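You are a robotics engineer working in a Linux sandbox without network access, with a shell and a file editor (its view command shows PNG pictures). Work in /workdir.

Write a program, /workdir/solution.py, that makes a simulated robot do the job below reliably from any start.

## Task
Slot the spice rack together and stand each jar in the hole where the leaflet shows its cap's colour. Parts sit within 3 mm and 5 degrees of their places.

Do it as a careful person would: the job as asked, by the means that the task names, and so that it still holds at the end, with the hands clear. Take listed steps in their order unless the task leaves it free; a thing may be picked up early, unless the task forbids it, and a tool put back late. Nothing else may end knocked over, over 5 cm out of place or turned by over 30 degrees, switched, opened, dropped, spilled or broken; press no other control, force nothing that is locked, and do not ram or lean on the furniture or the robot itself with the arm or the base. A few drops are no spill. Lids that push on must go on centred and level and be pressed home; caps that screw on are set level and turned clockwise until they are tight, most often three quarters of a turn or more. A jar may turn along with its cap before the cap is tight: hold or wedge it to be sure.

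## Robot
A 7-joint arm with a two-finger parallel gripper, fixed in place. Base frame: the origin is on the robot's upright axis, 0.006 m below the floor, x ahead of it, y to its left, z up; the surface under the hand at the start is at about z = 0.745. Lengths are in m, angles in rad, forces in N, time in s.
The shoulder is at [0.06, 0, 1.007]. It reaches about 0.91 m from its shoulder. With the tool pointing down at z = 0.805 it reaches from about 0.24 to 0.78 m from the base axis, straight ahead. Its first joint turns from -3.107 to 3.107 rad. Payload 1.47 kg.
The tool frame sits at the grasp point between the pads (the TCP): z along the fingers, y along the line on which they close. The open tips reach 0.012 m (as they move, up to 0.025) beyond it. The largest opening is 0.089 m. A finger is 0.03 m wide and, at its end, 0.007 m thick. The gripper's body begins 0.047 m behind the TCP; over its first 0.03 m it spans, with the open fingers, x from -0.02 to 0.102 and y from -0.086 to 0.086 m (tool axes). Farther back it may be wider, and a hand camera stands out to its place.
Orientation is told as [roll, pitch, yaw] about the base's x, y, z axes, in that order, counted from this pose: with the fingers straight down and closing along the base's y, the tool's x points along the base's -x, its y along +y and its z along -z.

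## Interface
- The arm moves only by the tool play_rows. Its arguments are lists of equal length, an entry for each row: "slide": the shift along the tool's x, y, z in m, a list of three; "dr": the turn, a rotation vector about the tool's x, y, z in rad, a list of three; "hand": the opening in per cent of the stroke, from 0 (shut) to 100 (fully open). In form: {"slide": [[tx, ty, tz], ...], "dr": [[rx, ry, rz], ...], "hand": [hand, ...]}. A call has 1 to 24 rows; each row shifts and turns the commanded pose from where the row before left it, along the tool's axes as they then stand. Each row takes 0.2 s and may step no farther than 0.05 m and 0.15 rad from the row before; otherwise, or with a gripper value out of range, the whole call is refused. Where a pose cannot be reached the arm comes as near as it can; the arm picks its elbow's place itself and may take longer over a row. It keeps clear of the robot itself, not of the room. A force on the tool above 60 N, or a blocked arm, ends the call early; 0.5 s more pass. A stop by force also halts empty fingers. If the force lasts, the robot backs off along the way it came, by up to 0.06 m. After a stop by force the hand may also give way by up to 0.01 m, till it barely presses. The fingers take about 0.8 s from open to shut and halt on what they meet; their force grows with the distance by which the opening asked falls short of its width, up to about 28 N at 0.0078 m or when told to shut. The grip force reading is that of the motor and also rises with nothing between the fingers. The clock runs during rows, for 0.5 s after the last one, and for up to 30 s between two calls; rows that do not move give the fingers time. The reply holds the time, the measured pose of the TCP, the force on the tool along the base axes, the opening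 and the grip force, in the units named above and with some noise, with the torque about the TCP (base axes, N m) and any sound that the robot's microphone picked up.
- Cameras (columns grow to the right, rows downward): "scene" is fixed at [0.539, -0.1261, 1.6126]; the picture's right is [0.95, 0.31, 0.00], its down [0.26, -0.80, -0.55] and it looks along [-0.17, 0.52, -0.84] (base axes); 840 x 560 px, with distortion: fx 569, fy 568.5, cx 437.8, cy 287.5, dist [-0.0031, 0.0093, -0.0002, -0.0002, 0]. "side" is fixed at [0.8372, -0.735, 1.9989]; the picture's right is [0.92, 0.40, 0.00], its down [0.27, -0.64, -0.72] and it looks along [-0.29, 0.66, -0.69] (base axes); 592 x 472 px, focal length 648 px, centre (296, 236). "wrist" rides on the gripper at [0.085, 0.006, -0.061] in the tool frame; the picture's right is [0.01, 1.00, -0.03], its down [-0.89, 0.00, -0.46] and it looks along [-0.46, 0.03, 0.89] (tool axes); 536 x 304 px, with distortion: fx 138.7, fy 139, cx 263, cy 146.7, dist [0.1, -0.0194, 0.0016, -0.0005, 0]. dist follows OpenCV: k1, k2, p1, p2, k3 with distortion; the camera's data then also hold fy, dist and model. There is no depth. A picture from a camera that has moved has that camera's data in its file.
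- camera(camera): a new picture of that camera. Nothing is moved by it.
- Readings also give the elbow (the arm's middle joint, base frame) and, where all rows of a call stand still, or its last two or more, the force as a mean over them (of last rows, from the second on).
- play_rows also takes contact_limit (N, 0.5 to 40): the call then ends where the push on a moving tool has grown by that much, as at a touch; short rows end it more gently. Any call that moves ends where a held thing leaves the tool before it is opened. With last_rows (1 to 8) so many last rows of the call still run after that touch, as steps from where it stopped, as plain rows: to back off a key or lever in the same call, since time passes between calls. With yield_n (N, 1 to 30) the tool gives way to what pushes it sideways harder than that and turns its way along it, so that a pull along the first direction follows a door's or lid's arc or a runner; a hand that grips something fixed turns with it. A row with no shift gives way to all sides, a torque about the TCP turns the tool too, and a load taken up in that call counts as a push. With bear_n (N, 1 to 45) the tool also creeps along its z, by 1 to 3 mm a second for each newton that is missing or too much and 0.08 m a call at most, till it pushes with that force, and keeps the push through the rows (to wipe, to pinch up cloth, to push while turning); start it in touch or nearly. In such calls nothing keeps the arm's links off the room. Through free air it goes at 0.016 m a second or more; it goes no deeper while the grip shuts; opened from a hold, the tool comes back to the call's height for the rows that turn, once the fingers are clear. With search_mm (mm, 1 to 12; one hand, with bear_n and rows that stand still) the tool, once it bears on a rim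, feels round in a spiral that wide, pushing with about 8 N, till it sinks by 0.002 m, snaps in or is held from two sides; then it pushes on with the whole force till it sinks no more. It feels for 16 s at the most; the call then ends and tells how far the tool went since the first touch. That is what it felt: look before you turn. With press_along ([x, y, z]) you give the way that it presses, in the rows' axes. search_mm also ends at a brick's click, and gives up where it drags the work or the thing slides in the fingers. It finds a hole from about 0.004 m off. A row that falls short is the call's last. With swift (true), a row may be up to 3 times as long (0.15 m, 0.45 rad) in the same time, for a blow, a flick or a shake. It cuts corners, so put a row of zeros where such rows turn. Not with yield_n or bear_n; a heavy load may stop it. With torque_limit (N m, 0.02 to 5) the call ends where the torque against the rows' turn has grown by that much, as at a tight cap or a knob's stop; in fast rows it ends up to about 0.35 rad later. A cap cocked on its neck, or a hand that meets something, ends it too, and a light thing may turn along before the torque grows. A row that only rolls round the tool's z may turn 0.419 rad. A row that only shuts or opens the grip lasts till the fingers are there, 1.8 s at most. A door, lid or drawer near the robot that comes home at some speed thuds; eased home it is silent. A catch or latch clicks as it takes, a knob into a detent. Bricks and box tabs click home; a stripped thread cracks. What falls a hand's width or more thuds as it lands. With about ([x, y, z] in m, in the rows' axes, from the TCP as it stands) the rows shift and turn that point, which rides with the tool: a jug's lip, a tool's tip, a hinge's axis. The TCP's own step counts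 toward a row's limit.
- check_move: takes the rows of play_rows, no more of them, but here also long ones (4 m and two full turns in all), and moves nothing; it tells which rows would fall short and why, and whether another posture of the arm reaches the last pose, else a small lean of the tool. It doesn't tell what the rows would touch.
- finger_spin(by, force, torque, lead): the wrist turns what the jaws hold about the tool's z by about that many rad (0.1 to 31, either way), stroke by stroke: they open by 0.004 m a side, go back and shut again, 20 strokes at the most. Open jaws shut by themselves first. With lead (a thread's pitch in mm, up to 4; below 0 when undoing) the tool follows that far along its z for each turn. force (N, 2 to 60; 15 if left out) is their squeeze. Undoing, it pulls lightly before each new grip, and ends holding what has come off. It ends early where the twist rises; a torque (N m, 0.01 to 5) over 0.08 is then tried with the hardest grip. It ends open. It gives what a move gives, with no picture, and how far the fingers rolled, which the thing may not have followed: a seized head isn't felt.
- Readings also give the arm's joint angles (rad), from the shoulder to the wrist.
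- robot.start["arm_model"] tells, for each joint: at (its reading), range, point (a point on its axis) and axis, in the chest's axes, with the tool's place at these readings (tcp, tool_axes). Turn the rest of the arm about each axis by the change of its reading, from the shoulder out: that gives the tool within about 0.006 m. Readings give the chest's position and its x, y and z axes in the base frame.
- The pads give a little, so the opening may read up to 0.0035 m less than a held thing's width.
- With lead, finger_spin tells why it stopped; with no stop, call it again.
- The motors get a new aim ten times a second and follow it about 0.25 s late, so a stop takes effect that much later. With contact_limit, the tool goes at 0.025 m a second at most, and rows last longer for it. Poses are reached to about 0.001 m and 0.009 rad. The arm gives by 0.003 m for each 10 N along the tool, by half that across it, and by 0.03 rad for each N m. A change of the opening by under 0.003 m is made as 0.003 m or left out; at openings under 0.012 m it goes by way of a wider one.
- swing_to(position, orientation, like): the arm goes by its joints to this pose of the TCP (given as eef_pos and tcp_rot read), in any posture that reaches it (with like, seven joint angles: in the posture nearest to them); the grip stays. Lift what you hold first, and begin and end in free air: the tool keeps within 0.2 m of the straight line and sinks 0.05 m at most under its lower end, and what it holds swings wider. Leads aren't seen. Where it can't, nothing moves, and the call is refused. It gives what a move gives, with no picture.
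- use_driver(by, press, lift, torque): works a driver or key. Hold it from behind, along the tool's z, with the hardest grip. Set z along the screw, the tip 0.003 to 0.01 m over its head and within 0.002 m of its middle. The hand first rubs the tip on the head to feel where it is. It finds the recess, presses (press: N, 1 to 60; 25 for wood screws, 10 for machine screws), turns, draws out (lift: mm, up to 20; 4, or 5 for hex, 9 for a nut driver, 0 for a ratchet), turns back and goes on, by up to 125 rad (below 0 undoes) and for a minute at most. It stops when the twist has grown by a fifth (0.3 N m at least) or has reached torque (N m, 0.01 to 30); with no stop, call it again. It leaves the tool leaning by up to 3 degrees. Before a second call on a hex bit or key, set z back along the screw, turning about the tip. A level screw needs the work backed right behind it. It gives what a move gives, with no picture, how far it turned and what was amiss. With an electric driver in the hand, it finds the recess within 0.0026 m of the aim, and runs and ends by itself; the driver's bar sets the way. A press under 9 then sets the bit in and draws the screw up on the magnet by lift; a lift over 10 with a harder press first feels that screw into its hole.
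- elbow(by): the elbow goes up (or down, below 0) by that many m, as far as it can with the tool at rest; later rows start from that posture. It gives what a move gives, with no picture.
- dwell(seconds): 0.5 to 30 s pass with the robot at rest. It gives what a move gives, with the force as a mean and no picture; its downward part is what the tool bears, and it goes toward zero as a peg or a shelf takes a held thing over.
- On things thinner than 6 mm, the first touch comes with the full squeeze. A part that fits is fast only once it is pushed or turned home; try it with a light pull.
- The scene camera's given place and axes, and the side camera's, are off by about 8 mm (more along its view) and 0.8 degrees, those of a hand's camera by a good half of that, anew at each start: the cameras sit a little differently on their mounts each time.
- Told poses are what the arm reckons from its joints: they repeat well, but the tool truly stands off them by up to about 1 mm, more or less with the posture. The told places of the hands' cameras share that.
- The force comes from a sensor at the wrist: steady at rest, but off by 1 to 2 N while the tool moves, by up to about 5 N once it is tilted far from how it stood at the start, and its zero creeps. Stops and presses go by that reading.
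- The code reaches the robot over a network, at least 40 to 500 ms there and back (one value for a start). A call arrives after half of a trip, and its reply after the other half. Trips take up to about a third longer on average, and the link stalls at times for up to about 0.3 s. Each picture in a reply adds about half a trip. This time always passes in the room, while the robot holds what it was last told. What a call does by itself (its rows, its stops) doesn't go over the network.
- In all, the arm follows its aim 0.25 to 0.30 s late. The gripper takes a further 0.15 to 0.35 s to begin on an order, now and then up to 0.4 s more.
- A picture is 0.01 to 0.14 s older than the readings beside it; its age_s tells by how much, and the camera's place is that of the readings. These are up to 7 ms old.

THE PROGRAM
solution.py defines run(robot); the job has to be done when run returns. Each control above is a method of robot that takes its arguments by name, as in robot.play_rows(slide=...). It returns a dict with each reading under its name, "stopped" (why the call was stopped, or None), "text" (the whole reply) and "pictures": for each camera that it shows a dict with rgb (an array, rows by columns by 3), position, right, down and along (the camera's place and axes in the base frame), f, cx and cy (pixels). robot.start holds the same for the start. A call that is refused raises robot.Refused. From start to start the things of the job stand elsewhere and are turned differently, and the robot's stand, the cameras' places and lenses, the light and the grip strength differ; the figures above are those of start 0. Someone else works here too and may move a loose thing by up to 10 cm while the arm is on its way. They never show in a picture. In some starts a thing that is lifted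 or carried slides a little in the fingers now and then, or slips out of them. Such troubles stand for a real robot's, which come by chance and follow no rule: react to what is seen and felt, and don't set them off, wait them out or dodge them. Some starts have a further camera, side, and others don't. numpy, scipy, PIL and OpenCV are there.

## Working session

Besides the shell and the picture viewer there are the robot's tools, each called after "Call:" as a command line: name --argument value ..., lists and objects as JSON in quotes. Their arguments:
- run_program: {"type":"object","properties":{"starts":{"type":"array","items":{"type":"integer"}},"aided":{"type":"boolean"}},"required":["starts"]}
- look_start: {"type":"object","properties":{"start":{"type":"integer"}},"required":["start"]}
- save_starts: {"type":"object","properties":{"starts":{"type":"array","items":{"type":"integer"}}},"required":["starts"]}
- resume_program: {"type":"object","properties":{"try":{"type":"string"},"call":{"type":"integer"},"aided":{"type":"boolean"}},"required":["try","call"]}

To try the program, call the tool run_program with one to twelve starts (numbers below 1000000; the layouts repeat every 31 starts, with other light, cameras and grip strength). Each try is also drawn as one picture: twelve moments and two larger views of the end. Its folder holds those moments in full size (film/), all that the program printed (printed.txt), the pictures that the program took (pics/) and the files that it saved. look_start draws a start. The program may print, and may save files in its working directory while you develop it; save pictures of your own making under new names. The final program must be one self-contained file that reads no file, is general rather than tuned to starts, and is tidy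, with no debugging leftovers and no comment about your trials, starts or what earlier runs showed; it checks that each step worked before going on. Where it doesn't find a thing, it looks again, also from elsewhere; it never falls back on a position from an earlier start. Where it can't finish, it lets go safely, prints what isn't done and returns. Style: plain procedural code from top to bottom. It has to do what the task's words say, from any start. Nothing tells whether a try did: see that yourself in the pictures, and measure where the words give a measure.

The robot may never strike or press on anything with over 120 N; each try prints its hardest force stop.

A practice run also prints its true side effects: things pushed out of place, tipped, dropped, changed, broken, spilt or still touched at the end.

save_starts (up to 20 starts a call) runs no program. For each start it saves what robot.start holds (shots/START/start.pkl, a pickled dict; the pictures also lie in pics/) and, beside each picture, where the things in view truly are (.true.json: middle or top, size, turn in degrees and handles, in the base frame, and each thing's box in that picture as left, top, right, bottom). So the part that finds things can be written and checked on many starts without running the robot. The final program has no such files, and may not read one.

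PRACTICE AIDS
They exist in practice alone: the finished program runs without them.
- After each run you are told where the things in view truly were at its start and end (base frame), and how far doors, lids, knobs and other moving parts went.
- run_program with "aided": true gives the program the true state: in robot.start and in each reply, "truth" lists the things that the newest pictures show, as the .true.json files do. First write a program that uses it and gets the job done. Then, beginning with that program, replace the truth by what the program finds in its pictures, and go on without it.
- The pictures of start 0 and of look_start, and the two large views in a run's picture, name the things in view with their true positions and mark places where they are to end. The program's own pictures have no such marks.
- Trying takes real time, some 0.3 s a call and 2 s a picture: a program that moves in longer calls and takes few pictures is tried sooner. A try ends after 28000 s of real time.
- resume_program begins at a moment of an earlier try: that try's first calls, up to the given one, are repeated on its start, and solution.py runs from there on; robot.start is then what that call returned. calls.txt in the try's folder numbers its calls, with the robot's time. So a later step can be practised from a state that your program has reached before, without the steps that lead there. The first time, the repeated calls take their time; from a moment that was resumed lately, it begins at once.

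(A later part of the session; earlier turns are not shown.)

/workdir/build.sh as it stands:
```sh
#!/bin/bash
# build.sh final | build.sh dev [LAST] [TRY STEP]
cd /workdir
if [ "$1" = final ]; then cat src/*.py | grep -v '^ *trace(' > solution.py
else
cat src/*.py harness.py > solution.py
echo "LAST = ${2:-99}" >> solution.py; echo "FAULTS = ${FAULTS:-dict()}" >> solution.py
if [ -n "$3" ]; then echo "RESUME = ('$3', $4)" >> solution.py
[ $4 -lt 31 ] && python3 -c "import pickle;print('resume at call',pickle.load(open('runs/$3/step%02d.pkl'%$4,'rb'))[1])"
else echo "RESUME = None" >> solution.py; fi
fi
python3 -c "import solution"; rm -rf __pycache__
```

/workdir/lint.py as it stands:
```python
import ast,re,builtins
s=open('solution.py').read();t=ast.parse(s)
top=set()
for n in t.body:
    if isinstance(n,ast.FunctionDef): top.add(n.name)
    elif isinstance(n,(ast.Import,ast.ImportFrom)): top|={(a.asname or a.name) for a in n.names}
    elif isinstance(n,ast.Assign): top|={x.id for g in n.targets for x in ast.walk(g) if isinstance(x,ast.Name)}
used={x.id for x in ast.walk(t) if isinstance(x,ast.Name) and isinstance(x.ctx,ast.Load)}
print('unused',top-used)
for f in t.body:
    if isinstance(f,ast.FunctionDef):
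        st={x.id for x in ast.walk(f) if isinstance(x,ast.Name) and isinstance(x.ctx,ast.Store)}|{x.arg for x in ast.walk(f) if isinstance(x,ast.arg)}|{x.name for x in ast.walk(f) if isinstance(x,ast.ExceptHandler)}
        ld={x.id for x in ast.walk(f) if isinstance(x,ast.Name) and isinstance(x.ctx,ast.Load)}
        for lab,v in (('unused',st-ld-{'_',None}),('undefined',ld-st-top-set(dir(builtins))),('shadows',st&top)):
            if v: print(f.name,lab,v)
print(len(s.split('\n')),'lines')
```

Call:
run_program --starts '[209,210,211,212,213,214,215,216,217,218,219,220]' --aided true

```text
start 209: the program ran to its end; ended at 214 s after 68 calls; force stops 0; side effects: none; picture: runs/053_start209/film.png
truly, at the start (base frame, m): spice rack foot middle [0.527, 0.122, 0.751], turned -87.0 degrees; stepped side middle [0.334, 0.324, 0.806], turned 90.0 degrees; jar holder middle [0.415, 0.476, 0.762], turned 3.0 degrees; stepped side middle [0.492, 0.325, 0.806], turned 90.0 degrees; jar holder middle [0.414, 0.389, 0.762], turned -179.0 degrees; riser board middle [0.496, -0.062, 0.782], turned 179.0 degrees; step shelf middle [0.492, -0.134, 0.762], turned -180.0 degrees; basil jar middle [0.333, 0.127, 0.794], turned 127.0 degrees; chilli jar middle [0.371, -0.211, 0.786], turned -115.0 degrees; cumin jar middle [0.388, 0.117, 0.794], turned 124.0 degrees; garlic jar middle [0.396, 0.009, 0.794], turned -91.0 degrees; ginger jar middle [0.335, 0.046, 0.794], turned 94.0 degrees; paprika jar middle [0.694, 0.149, 0.786], turned -7.0 degrees; turmeric jar middle [0.381, 0.219, 0.794], turned 7.0 degrees; salt jar middle [0.335, 0.185, 0.794], turned -6.0 degrees; sumac jar middle [0.298, -0.09, 0.786], turned 10.0 degrees
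truly, at the end (base frame, m): spice rack foot middle [0.527, 0.122, 0.751], turned -87.0 degrees; stepped side middle [0.334, 0.324, 0.806], turned 90.0 degrees; jar holder middle [0.415, 0.476, 0.762], turned 3.0 degrees; stepped side middle [0.521, 0.251, 0.804], turned -87.0 degrees; jar holder middle [0.414, 0.389, 0.762], turned -179.0 degrees; riser board middle [0.496, -0.062, 0.782], turned 179.0 degrees; step shelf middle [0.492, -0.134, 0.762], turned -180.0 degrees; basil jar middle [0.333, 0.127, 0.794], turned 127.0 degrees; chilli jar middle [0.371, -0.211, 0.786], turned -115.0 degrees; cumin jar middle [0.388, 0.117, 0.794], turned 124.0 degrees; garlic jar middle [0.396, 0.009, 0.794], turned -91.0 degrees; ginger jar middle [0.335, 0.046, 0.794], turned 94.0 degrees; paprika jar middle [0.694, 0.149, 0.786], turned -7.0 degrees; turmeric jar middle [0.381, 0.219, 0.794], turned 7.0 degrees; salt jar middle [0.335, 0.185, 0.794], turned -6.0 degrees; sumac jar middle [0.298, -0.09, 0.786], turned 10.0 degrees
CRASH SystemError('last step')

start 210: the program ran to its end; ended at 164 s after 58 calls; force stops 0; side effects: none; picture: runs/053_start210/film.png
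truly, at the start (base frame, m): spice rack foot middle [0.441, 0.364, 0.75], turned -34.0 degrees; stepped side middle [0.187, 0.401, 0.802], turned 130.0 degrees; jar holder middle [0.265, 0.226, 0.76], turned 123.0 degrees; stepped side middle [0.301, 0.497, 0.802], turned 130.0 degrees; jar holder middle [0.206, 0.493, 0.76], turned 39.0 degrees; riser board middle [0.312, 0.274, 0.779], turned 133.0 degrees; step shelf middle [0.15, 0.557, 0.76], turned 36.0 degrees; basil jar middle [0.388, 0.059, 0.791], turned -166.0 degrees; chilli jar middle [0.497, 0.052, 0.791], turned 38.0 degrees; cumin jar middle [0.584, 0.395, 0.783], turned 162.0 degrees; sumac jar middle [0.484, 0.142, 0.791], turned -22.0 degrees; ginger jar middle [0.573, 0.135, 0.791], turned -71.0 degrees; paprika jar middle [0.705, 0.214, 0.783], turned 5.0 degrees; garlic jar middle [0.543, 0.073, 0.791], turned -61.0 degrees; salt jar middle [0.605, 0.211, 0.791], turned -70.0 degrees; turmeric jar middle [0.455, -0.002, 0.791], turned 75.0 degrees
truly, at the end (base frame, m): spice rack foot middle [0.441, 0.365, 0.75], turned -34.0 degrees; stepped side middle [0.187, 0.401, 0.802], turned 130.0 degrees; jar holder middle [0.265, 0.226, 0.76], turned 123.0 degrees; stepped side middle [0.541, 0.298, 0.8], turned -34.0 degrees; jar holder middle [0.206, 0.493, 0.76], turned 39.0 degrees; riser board middle [0.312, 0.274, 0.779], turned 133.0 degrees; step shelf middle [0.15, 0.557, 0.76], turned 36.0 degrees; basil jar middle [0.388, 0.059, 0.791], turned -166.0 degrees; chilli jar middle [0.497, 0.052, 0.791], turned 38.0 degrees; cumin jar middle [0.584, 0.395, 0.783], turned 162.0 degrees; sumac jar middle [0.484, 0.142, 0.791], turned -22.0 degrees; ginger jar middle [0.573, 0.135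, 0.791], turned -71.0 degrees; paprika jar middle [0.705, 0.214, 0.783], turned 5.0 degrees; garlic jar middle [0.543, 0.073, 0.791], turned -61.0 degrees; salt jar middle [0.605, 0.211, 0.791], turned -70.0 degrees; turmeric jar middle [0.455, -0.002, 0.791], turned 75.0 degrees
CRASH SystemError('last step')

start 211: the program ran to its end; ended at 176 s after 60 calls; force stops 0; side effects: none; picture: runs/053_start211/film.png
truly, at the start (base frame, m): spice rack foot middle [0.517, 0.255, 0.75], turned -86.0 degrees; stepped side middle [0.327, 0.439, 0.805], turned 92.0 degrees; jar holder middle [0.301, 0.252, 0.761], turned 82.0 degrees; stepped side middle [0.486, 0.433, 0.805], turned 93.0 degrees; jar holder middle [0.406, 0.51, 0.761], turned 11.0 degrees; riser board middle [0.37, 0.254, 0.781], turned 89.0 degrees; step shelf middle [0.4, 0.594, 0.761], turned 10.0 degrees; salt jar middle [0.47, -0.019, 0.793], turned 83.0 degrees; chilli jar middle [0.283, -0.033, 0.785], turned 40.0 degrees; cumin jar middle [0.674, -0.023, 0.785], turned 158.0 degrees; pepper jar middle [0.573, -0.047, 0.793], turned -118.0 degrees; ginger jar middle [0.564, 0.017, 0.793], turned -16.0 degrees; paprika jar middle [0.672, 0.06, 0.785], turned -43.0 degrees; sumac jar middle [0.382, 0.06, 0.793], turned 97.0 degrees; basil jar middle [0.285, 0.067, 0.785], turned 94.0 degrees; garlic jar middle [0.433, 0.039, 0.793], turned 162.0 degrees
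truly, at the end (base frame, m): spice rack foot middle [0.517, 0.255, 0.75], turned -86.0 degrees; stepped side middle [0.327, 0.439, 0.805], turned 92.0 degrees; jar holder middle [0.301, 0.252, 0.761], turned 82.0 degrees; stepped side middle [0.508, 0.382, 0.803], turned -86.0 degrees; jar holder middle [0.406, 0.51, 0.761], turned 11.0 degrees; riser board middle [0.37, 0.254, 0.781], turned 89.0 degrees; step shelf middle [0.4, 0.594, 0.761], turned 10.0 degrees; salt jar middle [0.47, -0.019, 0.793], turned 83.0 degrees; chilli jar middle [0.283, -0.033, 0.785], turned 40.0 degrees; cumin jar middle [0.674, -0.023, 0.785], turned 158.0 degrees; pepper jar middle [0.573, -0.047, 0.793], turned -118.0 degrees; ginger jar middle [0.564, 0.017, 0.793], turned -16.0 degrees; paprika jar middle [0.672, 0.06, 0.785], turned -43.0 degrees; sumac jar middle [0.382, 0.06, 0.793], turned 97.0 degrees; basil jar middle [0.285, 0.067, 0.785], turned 94.0 degrees; garlic jar middle [0.433, 0.039, 0.793], turned 162.0 degrees
CRASH SystemError('last step')

start 212: the program ran to its end; ended at 176 s after 58 calls; force stops 0; side effects: none; picture: runs/053_start212/film.png
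truly, at the start (base frame, m): spice rack foot middle [0.37, 0.388, 0.741], turned -42.0 degrees; stepped side middle [0.163, 0.451, 0.791], turned 133.0 degrees; jar holder middle [0.12, 0.605, 0.75], turned -134.0 degrees; stepped side middle [0.268, 0.55, 0.791], turned 133.0 degrees; jar holder middle [0.239, 0.262, 0.75], turned 133.0 degrees; riser board middle [0.291, 0.307, 0.769], turned 135.0 degrees; step shelf middle [0.174, 0.545, 0.75], turned -138.0 degrees; salt jar middle [0.599, 0.226, 0.78], turned -110.0 degrees; chilli jar middle [0.451, 0.017, 0.773], turned 126.0 degrees; cumin jar middle [0.684, 0.36, 0.773], turned 178.0 degrees; pepper jar middle [0.527, 0.15, 0.78], turned 145.0 degrees; ginger jar middle [0.486, 0.211, 0.78], turned 43.0 degrees; paprika jar middle [0.542, 0.456, 0.773], turned 25.0 degrees; sumac jar middle [0.552, 0.303, 0.78], turned 2.0 degrees; basil jar middle [0.367, 0.054, 0.773], turned 12.0 degrees; garlic jar middle [0.475, 0.138, 0.78], turned -152.0 degrees
truly, at the end (base frame, m): spice rack foot middle [0.37, 0.388, 0.741], turned -42.0 degrees; stepped side middle [0.163, 0.451, 0.791], turned 133.0 degrees; jar holder middle [0.12, 0.605, 0.75], turned -134.0 degrees; stepped side middle [0.284, 0.467, 0.789], turned -42.0 degrees; jar holder middle [0.239, 0.262, 0.75], turned 133.0 degrees; riser board middle [0.291, 0.307, 0.769], turned 135.0 degrees; step shelf middle [0.174, 0.545, 0.75], turned -138.0 degrees; salt jar middle [0.599, 0.226, 0.78], turned -110.0 degrees; chilli jar middle [0.451, 0.017, 0.773], turned 126.0 degrees; cumin jar middle [0.684, 0.36, 0.773], turned 178.0 degrees; pepper jar middle [0.527, 0.15, 0.78], turned 145.0 degrees; ginger jar middle [0.486, 0.211, 0.78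], turned 43.0 degrees; paprika jar middle [0.542, 0.456, 0.773], turned 25.0 degrees; sumac jar middle [0.552, 0.303, 0.78], turned 2.0 degrees; basil jar middle [0.367, 0.054, 0.773], turned 12.0 degrees; garlic jar middle [0.475, 0.138, 0.78], turned -152.0 degrees
CRASH SystemError('last step')

start 213: the program ran to its end; ended at 206 s after 79 calls; force stops 0; side effects: none; picture: runs/053_start213/film.png
truly, at the start (base frame, m): spice rack foot middle [0.488, 0.501, 0.749], turned -50.0 degrees; stepped side middle [0.283, 0.545, 0.798], turned 134.0 degrees; jar holder middle [0.237, 0.692, 0.759], turned -143.0 degrees; stepped side middle [0.383, 0.643, 0.798], turned 134.0 degrees; jar holder middle [0.37, 0.363, 0.759], turned 128.0 degrees; riser board middle [0.399, 0.406, 0.777], turned 123.0 degrees; step shelf middle [0.289, 0.631, 0.759], turned 41.0 degrees; basil jar middle [0.523, 0.204, 0.788], turned -56.0 degrees; chilli jar middle [0.692, 0.37, 0.788], turned 8.0 degrees; cumin jar middle [0.711, 0.507, 0.781], turned 131.0 degrees; sumac jar middle [0.704, 0.21, 0.781], turned 117.0 degrees; ginger jar middle [0.652, 0.278, 0.788], turned -125.0 degrees; paprika jar middle [0.589, 0.144, 0.788], turned 148.0 degrees; garlic jar middle [0.536, 0.237, 0.788], turned 30.0 degrees; salt jar middle [0.599, 0.282, 0.788], turned -18.0 degrees; turmeric jar middle [0.6, 0.194, 0.788], turned -60.0 degrees
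truly, at the end (base frame, m): spice rack foot middle [0.488, 0.501, 0.749], turned -51.0 degrees; stepped side middle [0.283, 0.545, 0.798], turned 134.0 degrees; jar holder middle [0.237, 0.692, 0.759], turned -143.0 degrees; stepped side middle [0.415, 0.59, 0.797], turned -51.0 degrees; jar holder middle [0.37, 0.363, 0.759], turned 128.0 degrees; riser board middle [0.399, 0.406, 0.777], turned 123.0 degrees; step shelf middle [0.289, 0.631, 0.759], turned 41.0 degrees; basil jar middle [0.523, 0.204, 0.788], turned -56.0 degrees; chilli jar middle [0.692, 0.37, 0.788], turned 8.0 degrees; cumin jar middle [0.711, 0.507, 0.781], turned 131.0 degrees; sumac jar middle [0.704, 0.21, 0.781], turned 117.0 degrees; ginger jar middle [0.652, 0.278, 0.788], turned -125.0 degrees; paprika jar middle [0.589, 0.144, 0.788], turned 148.0 degrees; garlic jar middle [0.536, 0.237, 0.788], turned 30.0 degrees; salt jar middle [0.599, 0.282, 0.788], turned -18.0 degrees; turmeric jar middle [0.6, 0.194, 0.788], turned -60.0 degrees
CRASH SystemError('last step')

start 214: the program ran to its end; ended at 155 s after 55 calls; force stops 0; side effects: none; picture: runs/053_start214/film.png
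truly, at the start (base frame, m): spice rack foot middle [0.257, 0.556, 0.756], turned -25.0 degrees; stepped side middle [0.014, 0.598, 0.804], turned 141.0 degrees; jar holder middle [-0.047, 0.734, 0.765], turned 44.0 degrees; stepped side middle [0.102, 0.706, 0.804], turned 141.0 degrees; jar holder middle [0.015, 0.689, 0.765], turned -131.0 degrees; riser board middle [0.143, 0.455, 0.783], turned 135.0 degrees; step shelf middle [0.098, 0.414, 0.765], turned -49.0 degrees; turmeric jar middle [0.39, 0.323, 0.794], turned 67.0 degrees; chilli jar middle [0.257, 0.221, 0.787], turned -5.0 degrees; cumin jar middle [0.36, 0.363, 0.794], turned 84.0 degrees; salt jar middle [0.261, 0.306, 0.794], turned -81.0 degrees; ginger jar middle [0.407, 0.401, 0.794], turned -36.0 degrees; paprika jar middle [0.552, 0.523, 0.787], turned -179.0 degrees; basil jar middle [0.375, 0.206, 0.787], turned -133.0 degrees; sumac jar middle [0.466, 0.441, 0.794], turned 56.0 degrees; garlic jar middle [0.331, 0.292, 0.794], turned -173.0 degrees
truly, at the end (base frame, m): spice rack foot middle [0.258, 0.556, 0.756], turned -25.0 degrees; stepped side middle [0.015, 0.598, 0.804], turned 141.0 degrees; jar holder middle [-0.047, 0.734, 0.765], turned 44.0 degrees; stepped side middle [0.155, 0.604, 0.803], turned -25.0 degrees; jar holder middle [0.015, 0.689, 0.765], turned -131.0 degrees; riser board middle [0.143, 0.455, 0.783], turned 135.0 degrees; step shelf middle [0.098, 0.414, 0.765], turned -49.0 degrees; turmeric jar middle [0.39, 0.323, 0.794], turned 67.0 degrees; chilli jar middle [0.257, 0.221, 0.787], turned -5.0 degrees; cumin jar middle [0.36, 0.363, 0.794], turned 84.0 degrees; salt jar middle [0.261, 0.306, 0.794], turned -81.0 degrees; ginger jar middle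 [0.407, 0.401, 0.794], turned -36.0 degrees; paprika jar middle [0.552, 0.523, 0.787], turned -179.0 degrees; basil jar middle [0.375, 0.206, 0.787], turned -133.0 degrees; sumac jar middle [0.466, 0.441, 0.794], turned 56.0 degrees; garlic jar middle [0.331, 0.292, 0.794], turned -173.0 degrees
CRASH SystemError('last step')

start 215: the program ran to its end; ended at 243 s after 70 calls; force stops 0; side effects: none; picture: runs/053_start215/film.png
truly, at the start (base frame, m): spice rack foot middle [0.406, 0.43, 0.747], turned -54.0 degrees; stepped side middle [0.206, 0.514, 0.797], turned 138.0 degrees; jar holder middle [0.251, 0.307, 0.756], turned -64.0 degrees; stepped side middle [0.303, 0.62, 0.797], turned 138.0 degrees; jar holder middle [0.208, 0.605, 0.756], turned -134.0 degrees; riser board middle [0.309, 0.345, 0.775], turned 126.0 degrees; step shelf middle [0.149, 0.657, 0.756], turned -138.0 degrees; pepper jar middle [0.763, 0.42, 0.779], turned -74.0 degrees; chilli jar middle [0.53, 0.291, 0.787], turned -80.0 degrees; cumin jar middle [0.423, 0.652, 0.779], turned 49.0 degrees; turmeric jar middle [0.47, 0.202, 0.787], turned 32.0 degrees; ginger jar middle [0.451, 0.13, 0.787], turned -121.0 degrees; paprika jar middle [0.587, 0.417, 0.779], turned 159.0 degrees; garlic jar middle [0.429, 0.082, 0.787], turned -180.0 degrees; salt jar middle [0.504, 0.167, 0.787], turned 136.0 degrees; basil jar middle [0.334, 0.157, 0.779], turned 132.0 degrees
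truly, at the end (base frame, m): spice rack foot middle [0.406, 0.43, 0.747], turned -54.0 degrees; stepped side middle [0.206, 0.513, 0.797], turned 138.0 degrees; jar holder middle [0.251, 0.307, 0.756], turned -64.0 degrees; stepped side middle [0.338, 0.526, 0.795], turned -54.0 degrees; jar holder middle [0.208, 0.605, 0.756], turned -134.0 degrees; riser board middle [0.309, 0.345, 0.775], turned 126.0 degrees; step shelf middle [0.149, 0.657, 0.756], turned -138.0 degrees; pepper jar middle [0.763, 0.42, 0.779], turned -74.0 degrees; chilli jar middle [0.53, 0.291, 0.787], turned -80.0 degrees; cumin jar middle [0.423, 0.652, 0.779], turned 49.0 degrees; turmeric jar middle [0.47, 0.202, 0.787], turned 32.0 degrees; ginger jar middle [0.451, 0.13, 0.787], turned -121.0 degrees; paprika jar middle [0.587, 0.417, 0.779], turned 159.0 degrees; garlic jar middle [0.429, 0.082, 0.787], turned -180.0 degrees; salt jar middle [0.504, 0.167, 0.787], turned 136.0 degrees; basil jar middle [0.334, 0.157, 0.779], turned 132.0 degrees
CRASH SystemError('last step')

start 216: the program ran to its end; ended at 266 s after 102 calls; force stops 0; side effects: none; picture: runs/053_start216/film.png
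truly, at the start (base frame, m): spice rack foot middle [0.391, 0.573, 0.752], turned -34.0 degrees; stepped side middle [0.184, 0.569, 0.803], turned 147.0 degrees; jar holder middle [0.281, 0.394, 0.762], turned 140.0 degrees; stepped side middle [0.263, 0.69, 0.803], turned 147.0 degrees; jar holder middle [0.172, 0.66, 0.762], turned -127.0 degrees; riser board middle [0.315, 0.448, 0.781], turned 145.0 degrees; step shelf middle [0.104, 0.703, 0.762], turned 59.0 degrees; salt jar middle [0.507, 0.357, 0.792], turned 54.0 degrees; chilli jar middle [0.497, 0.189, 0.792], turned 80.0 degrees; cumin jar middle [0.458, 0.314, 0.792], turned 78.0 degrees; pepper jar middle [0.533, 0.646, 0.784], turned -102.0 degrees; ginger jar middle [0.556, 0.326, 0.792], turned 35.0 degrees; paprika jar middle [0.698, 0.358, 0.784], turned 36.0 degrees; sumac jar middle [0.544, 0.451, 0.792], turned 78.0 degrees; basil jar middle [0.68, 0.54, 0.784], turned -52.0 degrees; garlic jar middle [0.521, 0.275, 0.792], turned 150.0 degrees
truly, at the end (base frame, m): spice rack foot middle [0.388, 0.566, 0.752], turned -34.0 degrees; stepped side middle [0.184, 0.569, 0.803], turned 147.0 degrees; jar holder middle [0.281, 0.394, 0.762], turned 140.0 degrees; stepped side middle [0.29, 0.631, 0.801], turned -34.0 degrees; jar holder middle [0.172, 0.66, 0.762], turned -127.0 degrees; riser board middle [0.315, 0.448, 0.781], turned 145.0 degrees; step shelf middle [0.104, 0.703, 0.762], turned 59.0 degrees; salt jar middle [0.507, 0.357, 0.792], turned 54.0 degrees; chilli jar middle [0.497, 0.189, 0.792], turned 80.0 degrees; cumin jar middle [0.458, 0.314, 0.792], turned 78.0 degrees; pepper jar middle [0.533, 0.646, 0.784], turned -102.0 degrees; ginger jar middle [0.556, 0.326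, 0.792], turned 35.0 degrees; paprika jar middle [0.698, 0.358, 0.784], turned 36.0 degrees; sumac jar middle [0.544, 0.451, 0.792], turned 78.0 degrees; basil jar middle [0.68, 0.54, 0.784], turned -52.0 degrees; garlic jar middle [0.521, 0.275, 0.792], turned 150.0 degrees
Setback: the side has slipped out of the fingers.
CRASH SystemError('last step')

start 217: the program ran to its end; ended at 184 s after 57 calls; force stops 0; side effects: none; picture: runs/053_start217/film.png
truly, at the start (base frame, m): spice rack foot middle [0.363, 0.431, 0.754], turned -33.0 degrees; stepped side middle [0.149, 0.483, 0.802], turned 140.0 degrees; jar holder middle [0.227, 0.288, 0.763], turned -58.0 degrees; stepped side middle [0.238, 0.589, 0.802], turned 140.0 degrees; jar holder middle [0.151, 0.575, 0.763], turned -137.0 degrees; riser board middle [0.277, 0.354, 0.781], turned 140.0 degrees; step shelf middle [0.09, 0.619, 0.763], turned -133.0 degrees; pepper jar middle [0.512, 0.482, 0.785], turned 39.0 degrees; chilli jar middle [0.467, 0.048, 0.785], turned -75.0 degrees; cumin jar middle [0.447, 0.135, 0.793], turned 73.0 degrees; turmeric jar middle [0.431, 0.24, 0.793], turned -87.0 degrees; ginger jar middle [0.476, 0.211, 0.793], turned 127.0 degrees; paprika jar middle [0.668, 0.288, 0.785], turned -24.0 degrees; garlic jar middle [0.505, 0.327, 0.793], turned -47.0 degrees; salt jar middle [0.396, 0.199, 0.793], turned -2.0 degrees; basil jar middle [0.341, 0.112, 0.785], turned 62.0 degrees
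truly, at the end (base frame, m): spice rack foot middle [0.363, 0.432, 0.754], turned -33.0 degrees; stepped side middle [0.149, 0.483, 0.802], turned 140.0 degrees; jar holder middle [0.227, 0.288, 0.763], turned -58.0 degrees; stepped side middle [0.457, 0.37, 0.8], turned -33.0 degrees; jar holder middle [0.151, 0.576, 0.763], turned -137.0 degrees; riser board middle [0.277, 0.354, 0.781], turned 140.0 degrees; step shelf middle [0.09, 0.619, 0.763], turned -133.0 degrees; pepper jar middle [0.512, 0.482, 0.785], turned 39.0 degrees; chilli jar middle [0.467, 0.048, 0.785], turned -75.0 degrees; cumin jar middle [0.447, 0.135, 0.793], turned 73.0 degrees; turmeric jar middle [0.431, 0.24, 0.793], turned -87.0 degrees; ginger jar middle [0.476, 0.211, 0.793], turned 127.0 degrees; paprika jar middle [0.668, 0.288, 0.785], turned -24.0 degrees; garlic jar middle [0.505, 0.327, 0.793], turned -47.0 degrees; salt jar middle [0.396, 0.199, 0.793], turned -2.0 degrees; basil jar middle [0.341, 0.112, 0.785], turned 62.0 degrees
CRASH SystemError('last step')

start 218: the program ran to its end; ended at 173 s after 61 calls; force stops 0; side effects: none; picture: runs/053_start218/film.png
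truly, at the start (base frame, m): spice rack foot middle [0.333, 0.508, 0.744], turned -48.0 degrees; stepped side middle [0.092, 0.535, 0.794], turned 133.0 degrees; jar holder middle [0.053, 0.687, 0.754], turned -134.0 degrees; stepped side middle [0.196, 0.633, 0.794], turned 133.0 degrees; jar holder middle [0.178, 0.37, 0.754], turned -48.0 degrees; riser board middle [0.22, 0.405, 0.773], turned 129.0 degrees; step shelf middle [0.108, 0.627, 0.754], turned 50.0 degrees; basil jar middle [0.295, 0.236, 0.784], turned -124.0 degrees; chilli jar middle [0.394, 0.118, 0.776], turned -115.0 degrees; cumin jar middle [0.539, 0.486, 0.776], turned 68.0 degrees; garlic jar middle [0.482, 0.422, 0.784], turned 78.0 degrees; ginger jar middle [0.432, 0.301, 0.784], turned -36.0 degrees; paprika jar middle [0.607, 0.393, 0.776], turned 26.0 degrees; turmeric jar middle [0.385, 0.333, 0.784], turned 66.0 degrees; salt jar middle [0.403, 0.224, 0.784], turned -38.0 degrees; sumac jar middle [0.357, 0.268, 0.784], turned 174.0 degrees
truly, at the end (base frame, m): spice rack foot middle [0.333, 0.509, 0.744], turned -48.0 degrees; stepped side middle [0.092, 0.535, 0.794], turned 133.0 degrees; jar holder middle [0.053, 0.687, 0.754], turned -134.0 degrees; stepped side middle [0.255, 0.596, 0.793], turned -48.0 degrees; jar holder middle [0.178, 0.37, 0.754], turned -48.0 degrees; riser board middle [0.22, 0.405, 0.773], turned 129.0 degrees; step shelf middle [0.108, 0.627, 0.754], turned 50.0 degrees; basil jar middle [0.295, 0.236, 0.784], turned -124.0 degrees; chilli jar middle [0.394, 0.118, 0.776], turned -115.0 degrees; cumin jar middle [0.539, 0.486, 0.776], turned 68.0 degrees; garlic jar middle [0.482, 0.422, 0.784], turned 78.0 degrees; ginger jar middle [0.432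, 0.301, 0.784], turned -36.0 degrees; paprika jar middle [0.607, 0.393, 0.776], turned 26.0 degrees; turmeric jar middle [0.385, 0.333, 0.784], turned 66.0 degrees; salt jar middle [0.403, 0.224, 0.784], turned -38.0 degrees; sumac jar middle [0.357, 0.268, 0.784], turned 174.0 degrees
CRASH SystemError('last step')

start 219: the program ran to its end; ended at 169 s after 57 calls; force stops 0; side effects: none; picture: runs/053_start219/film.png
truly, at the start (base frame, m): spice rack foot middle [0.533, 0.229, 0.74], turned -91.0 degrees; stepped side middle [0.374, 0.419, 0.793], turned 90.0 degrees; jar holder middle [0.437, -0.034, 0.75], turned -2.0 degrees; stepped side middle [0.525, 0.418, 0.793], turned 90.0 degrees; jar holder middle [0.454, 0.484, 0.75], turned 1.0 degrees; riser board middle [0.452, 0.014, 0.77], turned 176.0 degrees; step shelf middle [0.45, 0.566, 0.75], turned -179.0 degrees; basil jar middle [0.343, 0.197, 0.782], turned 106.0 degrees; chilli jar middle [0.301, 0.325, 0.782], turned -152.0 degrees; cumin jar middle [0.771, -0.063, 0.774], turned 82.0 degrees; sumac jar middle [0.472, -0.115, 0.774], turned 44.0 degrees; ginger jar middle [0.381, 0.303, 0.782], turned 25.0 degrees; paprika jar middle [0.651, -0.024, 0.774], turned 29.0 degrees; garlic jar middle [0.328, 0.274, 0.782], turned -99.0 degrees; salt jar middle [0.381, 0.115, 0.782], turned -125.0 degrees; turmeric jar middle [0.402, 0.202, 0.782], turned 21.0 degrees
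truly, at the end (base frame, m): spice rack foot middle [0.533, 0.228, 0.74], turned -92.0 degrees; stepped side middle [0.374, 0.419, 0.793], turned 90.0 degrees; jar holder middle [0.437, -0.034, 0.75], turned -2.0 degrees; stepped side middle [0.536, 0.351, 0.791], turned -92.0 degrees; jar holder middle [0.454, 0.484, 0.75], turned 1.0 degrees; riser board middle [0.452, 0.014, 0.77], turned 176.0 degrees; step shelf middle [0.45, 0.566, 0.75], turned -179.0 degrees; basil jar middle [0.343, 0.197, 0.782], turned 106.0 degrees; chilli jar middle [0.301, 0.325, 0.782], turned -152.0 degrees; cumin jar middle [0.771, -0.063, 0.774], turned 82.0 degrees; sumac jar middle [0.472, -0.115, 0.774], turned 44.0 degrees; ginger jar middle [0.381, 0.303, 0.782], turned 25.0 degrees; paprika jar middle [0.651, -0.024, 0.774], turned 29.0 degrees; garlic jar middle [0.328, 0.274, 0.782], turned -99.0 degrees; salt jar middle [0.381, 0.115, 0.782], turned -125.0 degrees; turmeric jar middle [0.402, 0.202, 0.782], turned 21.0 degrees
CRASH SystemError('last step')

start 220: the program ran to its end; ended at 225 s after 77 calls; force stops 0; side effects: none; picture: runs/053_start220/film.png
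truly, at the start (base frame, m): spice rack foot middle [0.444, 0.514, 0.745], turned -52.0 degrees; stepped side middle [0.178, 0.548, 0.801], turned 133.0 degrees; jar holder middle [0.136, 0.712, 0.755], turned 40.0 degrees; stepped side middle [0.295, 0.657, 0.801], turned 133.0 degrees; jar holder middle [0.275, 0.383, 0.755], turned -49.0 degrees; riser board middle [0.329, 0.436, 0.777], turned 136.0 degrees; step shelf middle [0.193, 0.649, 0.755], turned -138.0 degrees; basil jar middle [0.359, 0.187, 0.781], turned 136.0 degrees; chilli jar middle [0.455, 0.147, 0.788], turned 57.0 degrees; cumin jar middle [0.645, 0.284, 0.788], turned 40.0 degrees; sumac jar middle [0.424, 0.251, 0.788], turned 167.0 degrees; ginger jar middle [0.508, 0.194, 0.788], turned 121.0 degrees; paprika jar middle [0.617, 0.517, 0.781], turned -173.0 degrees; garlic jar middle [0.553, 0.239, 0.788], turned -163.0 degrees; salt jar middle [0.61, 0.337, 0.788], turned -119.0 degrees; turmeric jar middle [0.508, 0.277, 0.788], turned -165.0 degrees
truly, at the end (base frame, m): spice rack foot middle [0.446, 0.514, 0.745], turned -52.0 degrees; stepped side middle [0.178, 0.548, 0.801], turned 133.0 degrees; jar holder middle [0.136, 0.712, 0.755], turned 40.0 degrees; stepped side middle [0.366, 0.617, 0.799], turned -52.0 degrees; jar holder middle [0.275, 0.383, 0.755], turned -49.0 degrees; riser board middle [0.329, 0.436, 0.777], turned 136.0 degrees; step shelf middle [0.193, 0.649, 0.755], turned -138.0 degrees; basil jar middle [0.359, 0.187, 0.781], turned 136.0 degrees; chilli jar middle [0.455, 0.147, 0.788], turned 57.0 degrees; cumin jar middle [0.645, 0.284, 0.788], turned 40.0 degrees; sumac jar middle [0.424, 0.251, 0.788], turned 167.0 degrees; ginger jar middle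 [0.508, 0.194, 0.788], turned 121.0 degrees; paprika jar middle [0.617, 0.517, 0.781], turned -173.0 degrees; garlic jar middle [0.553, 0.239, 0.788], turned -163.0 degrees; salt jar middle [0.61, 0.337, 0.788], turned -119.0 degrees; turmeric jar middle [0.508, 0.277, 0.788], turned -165.0 degrees
CRASH SystemError('last step')
```

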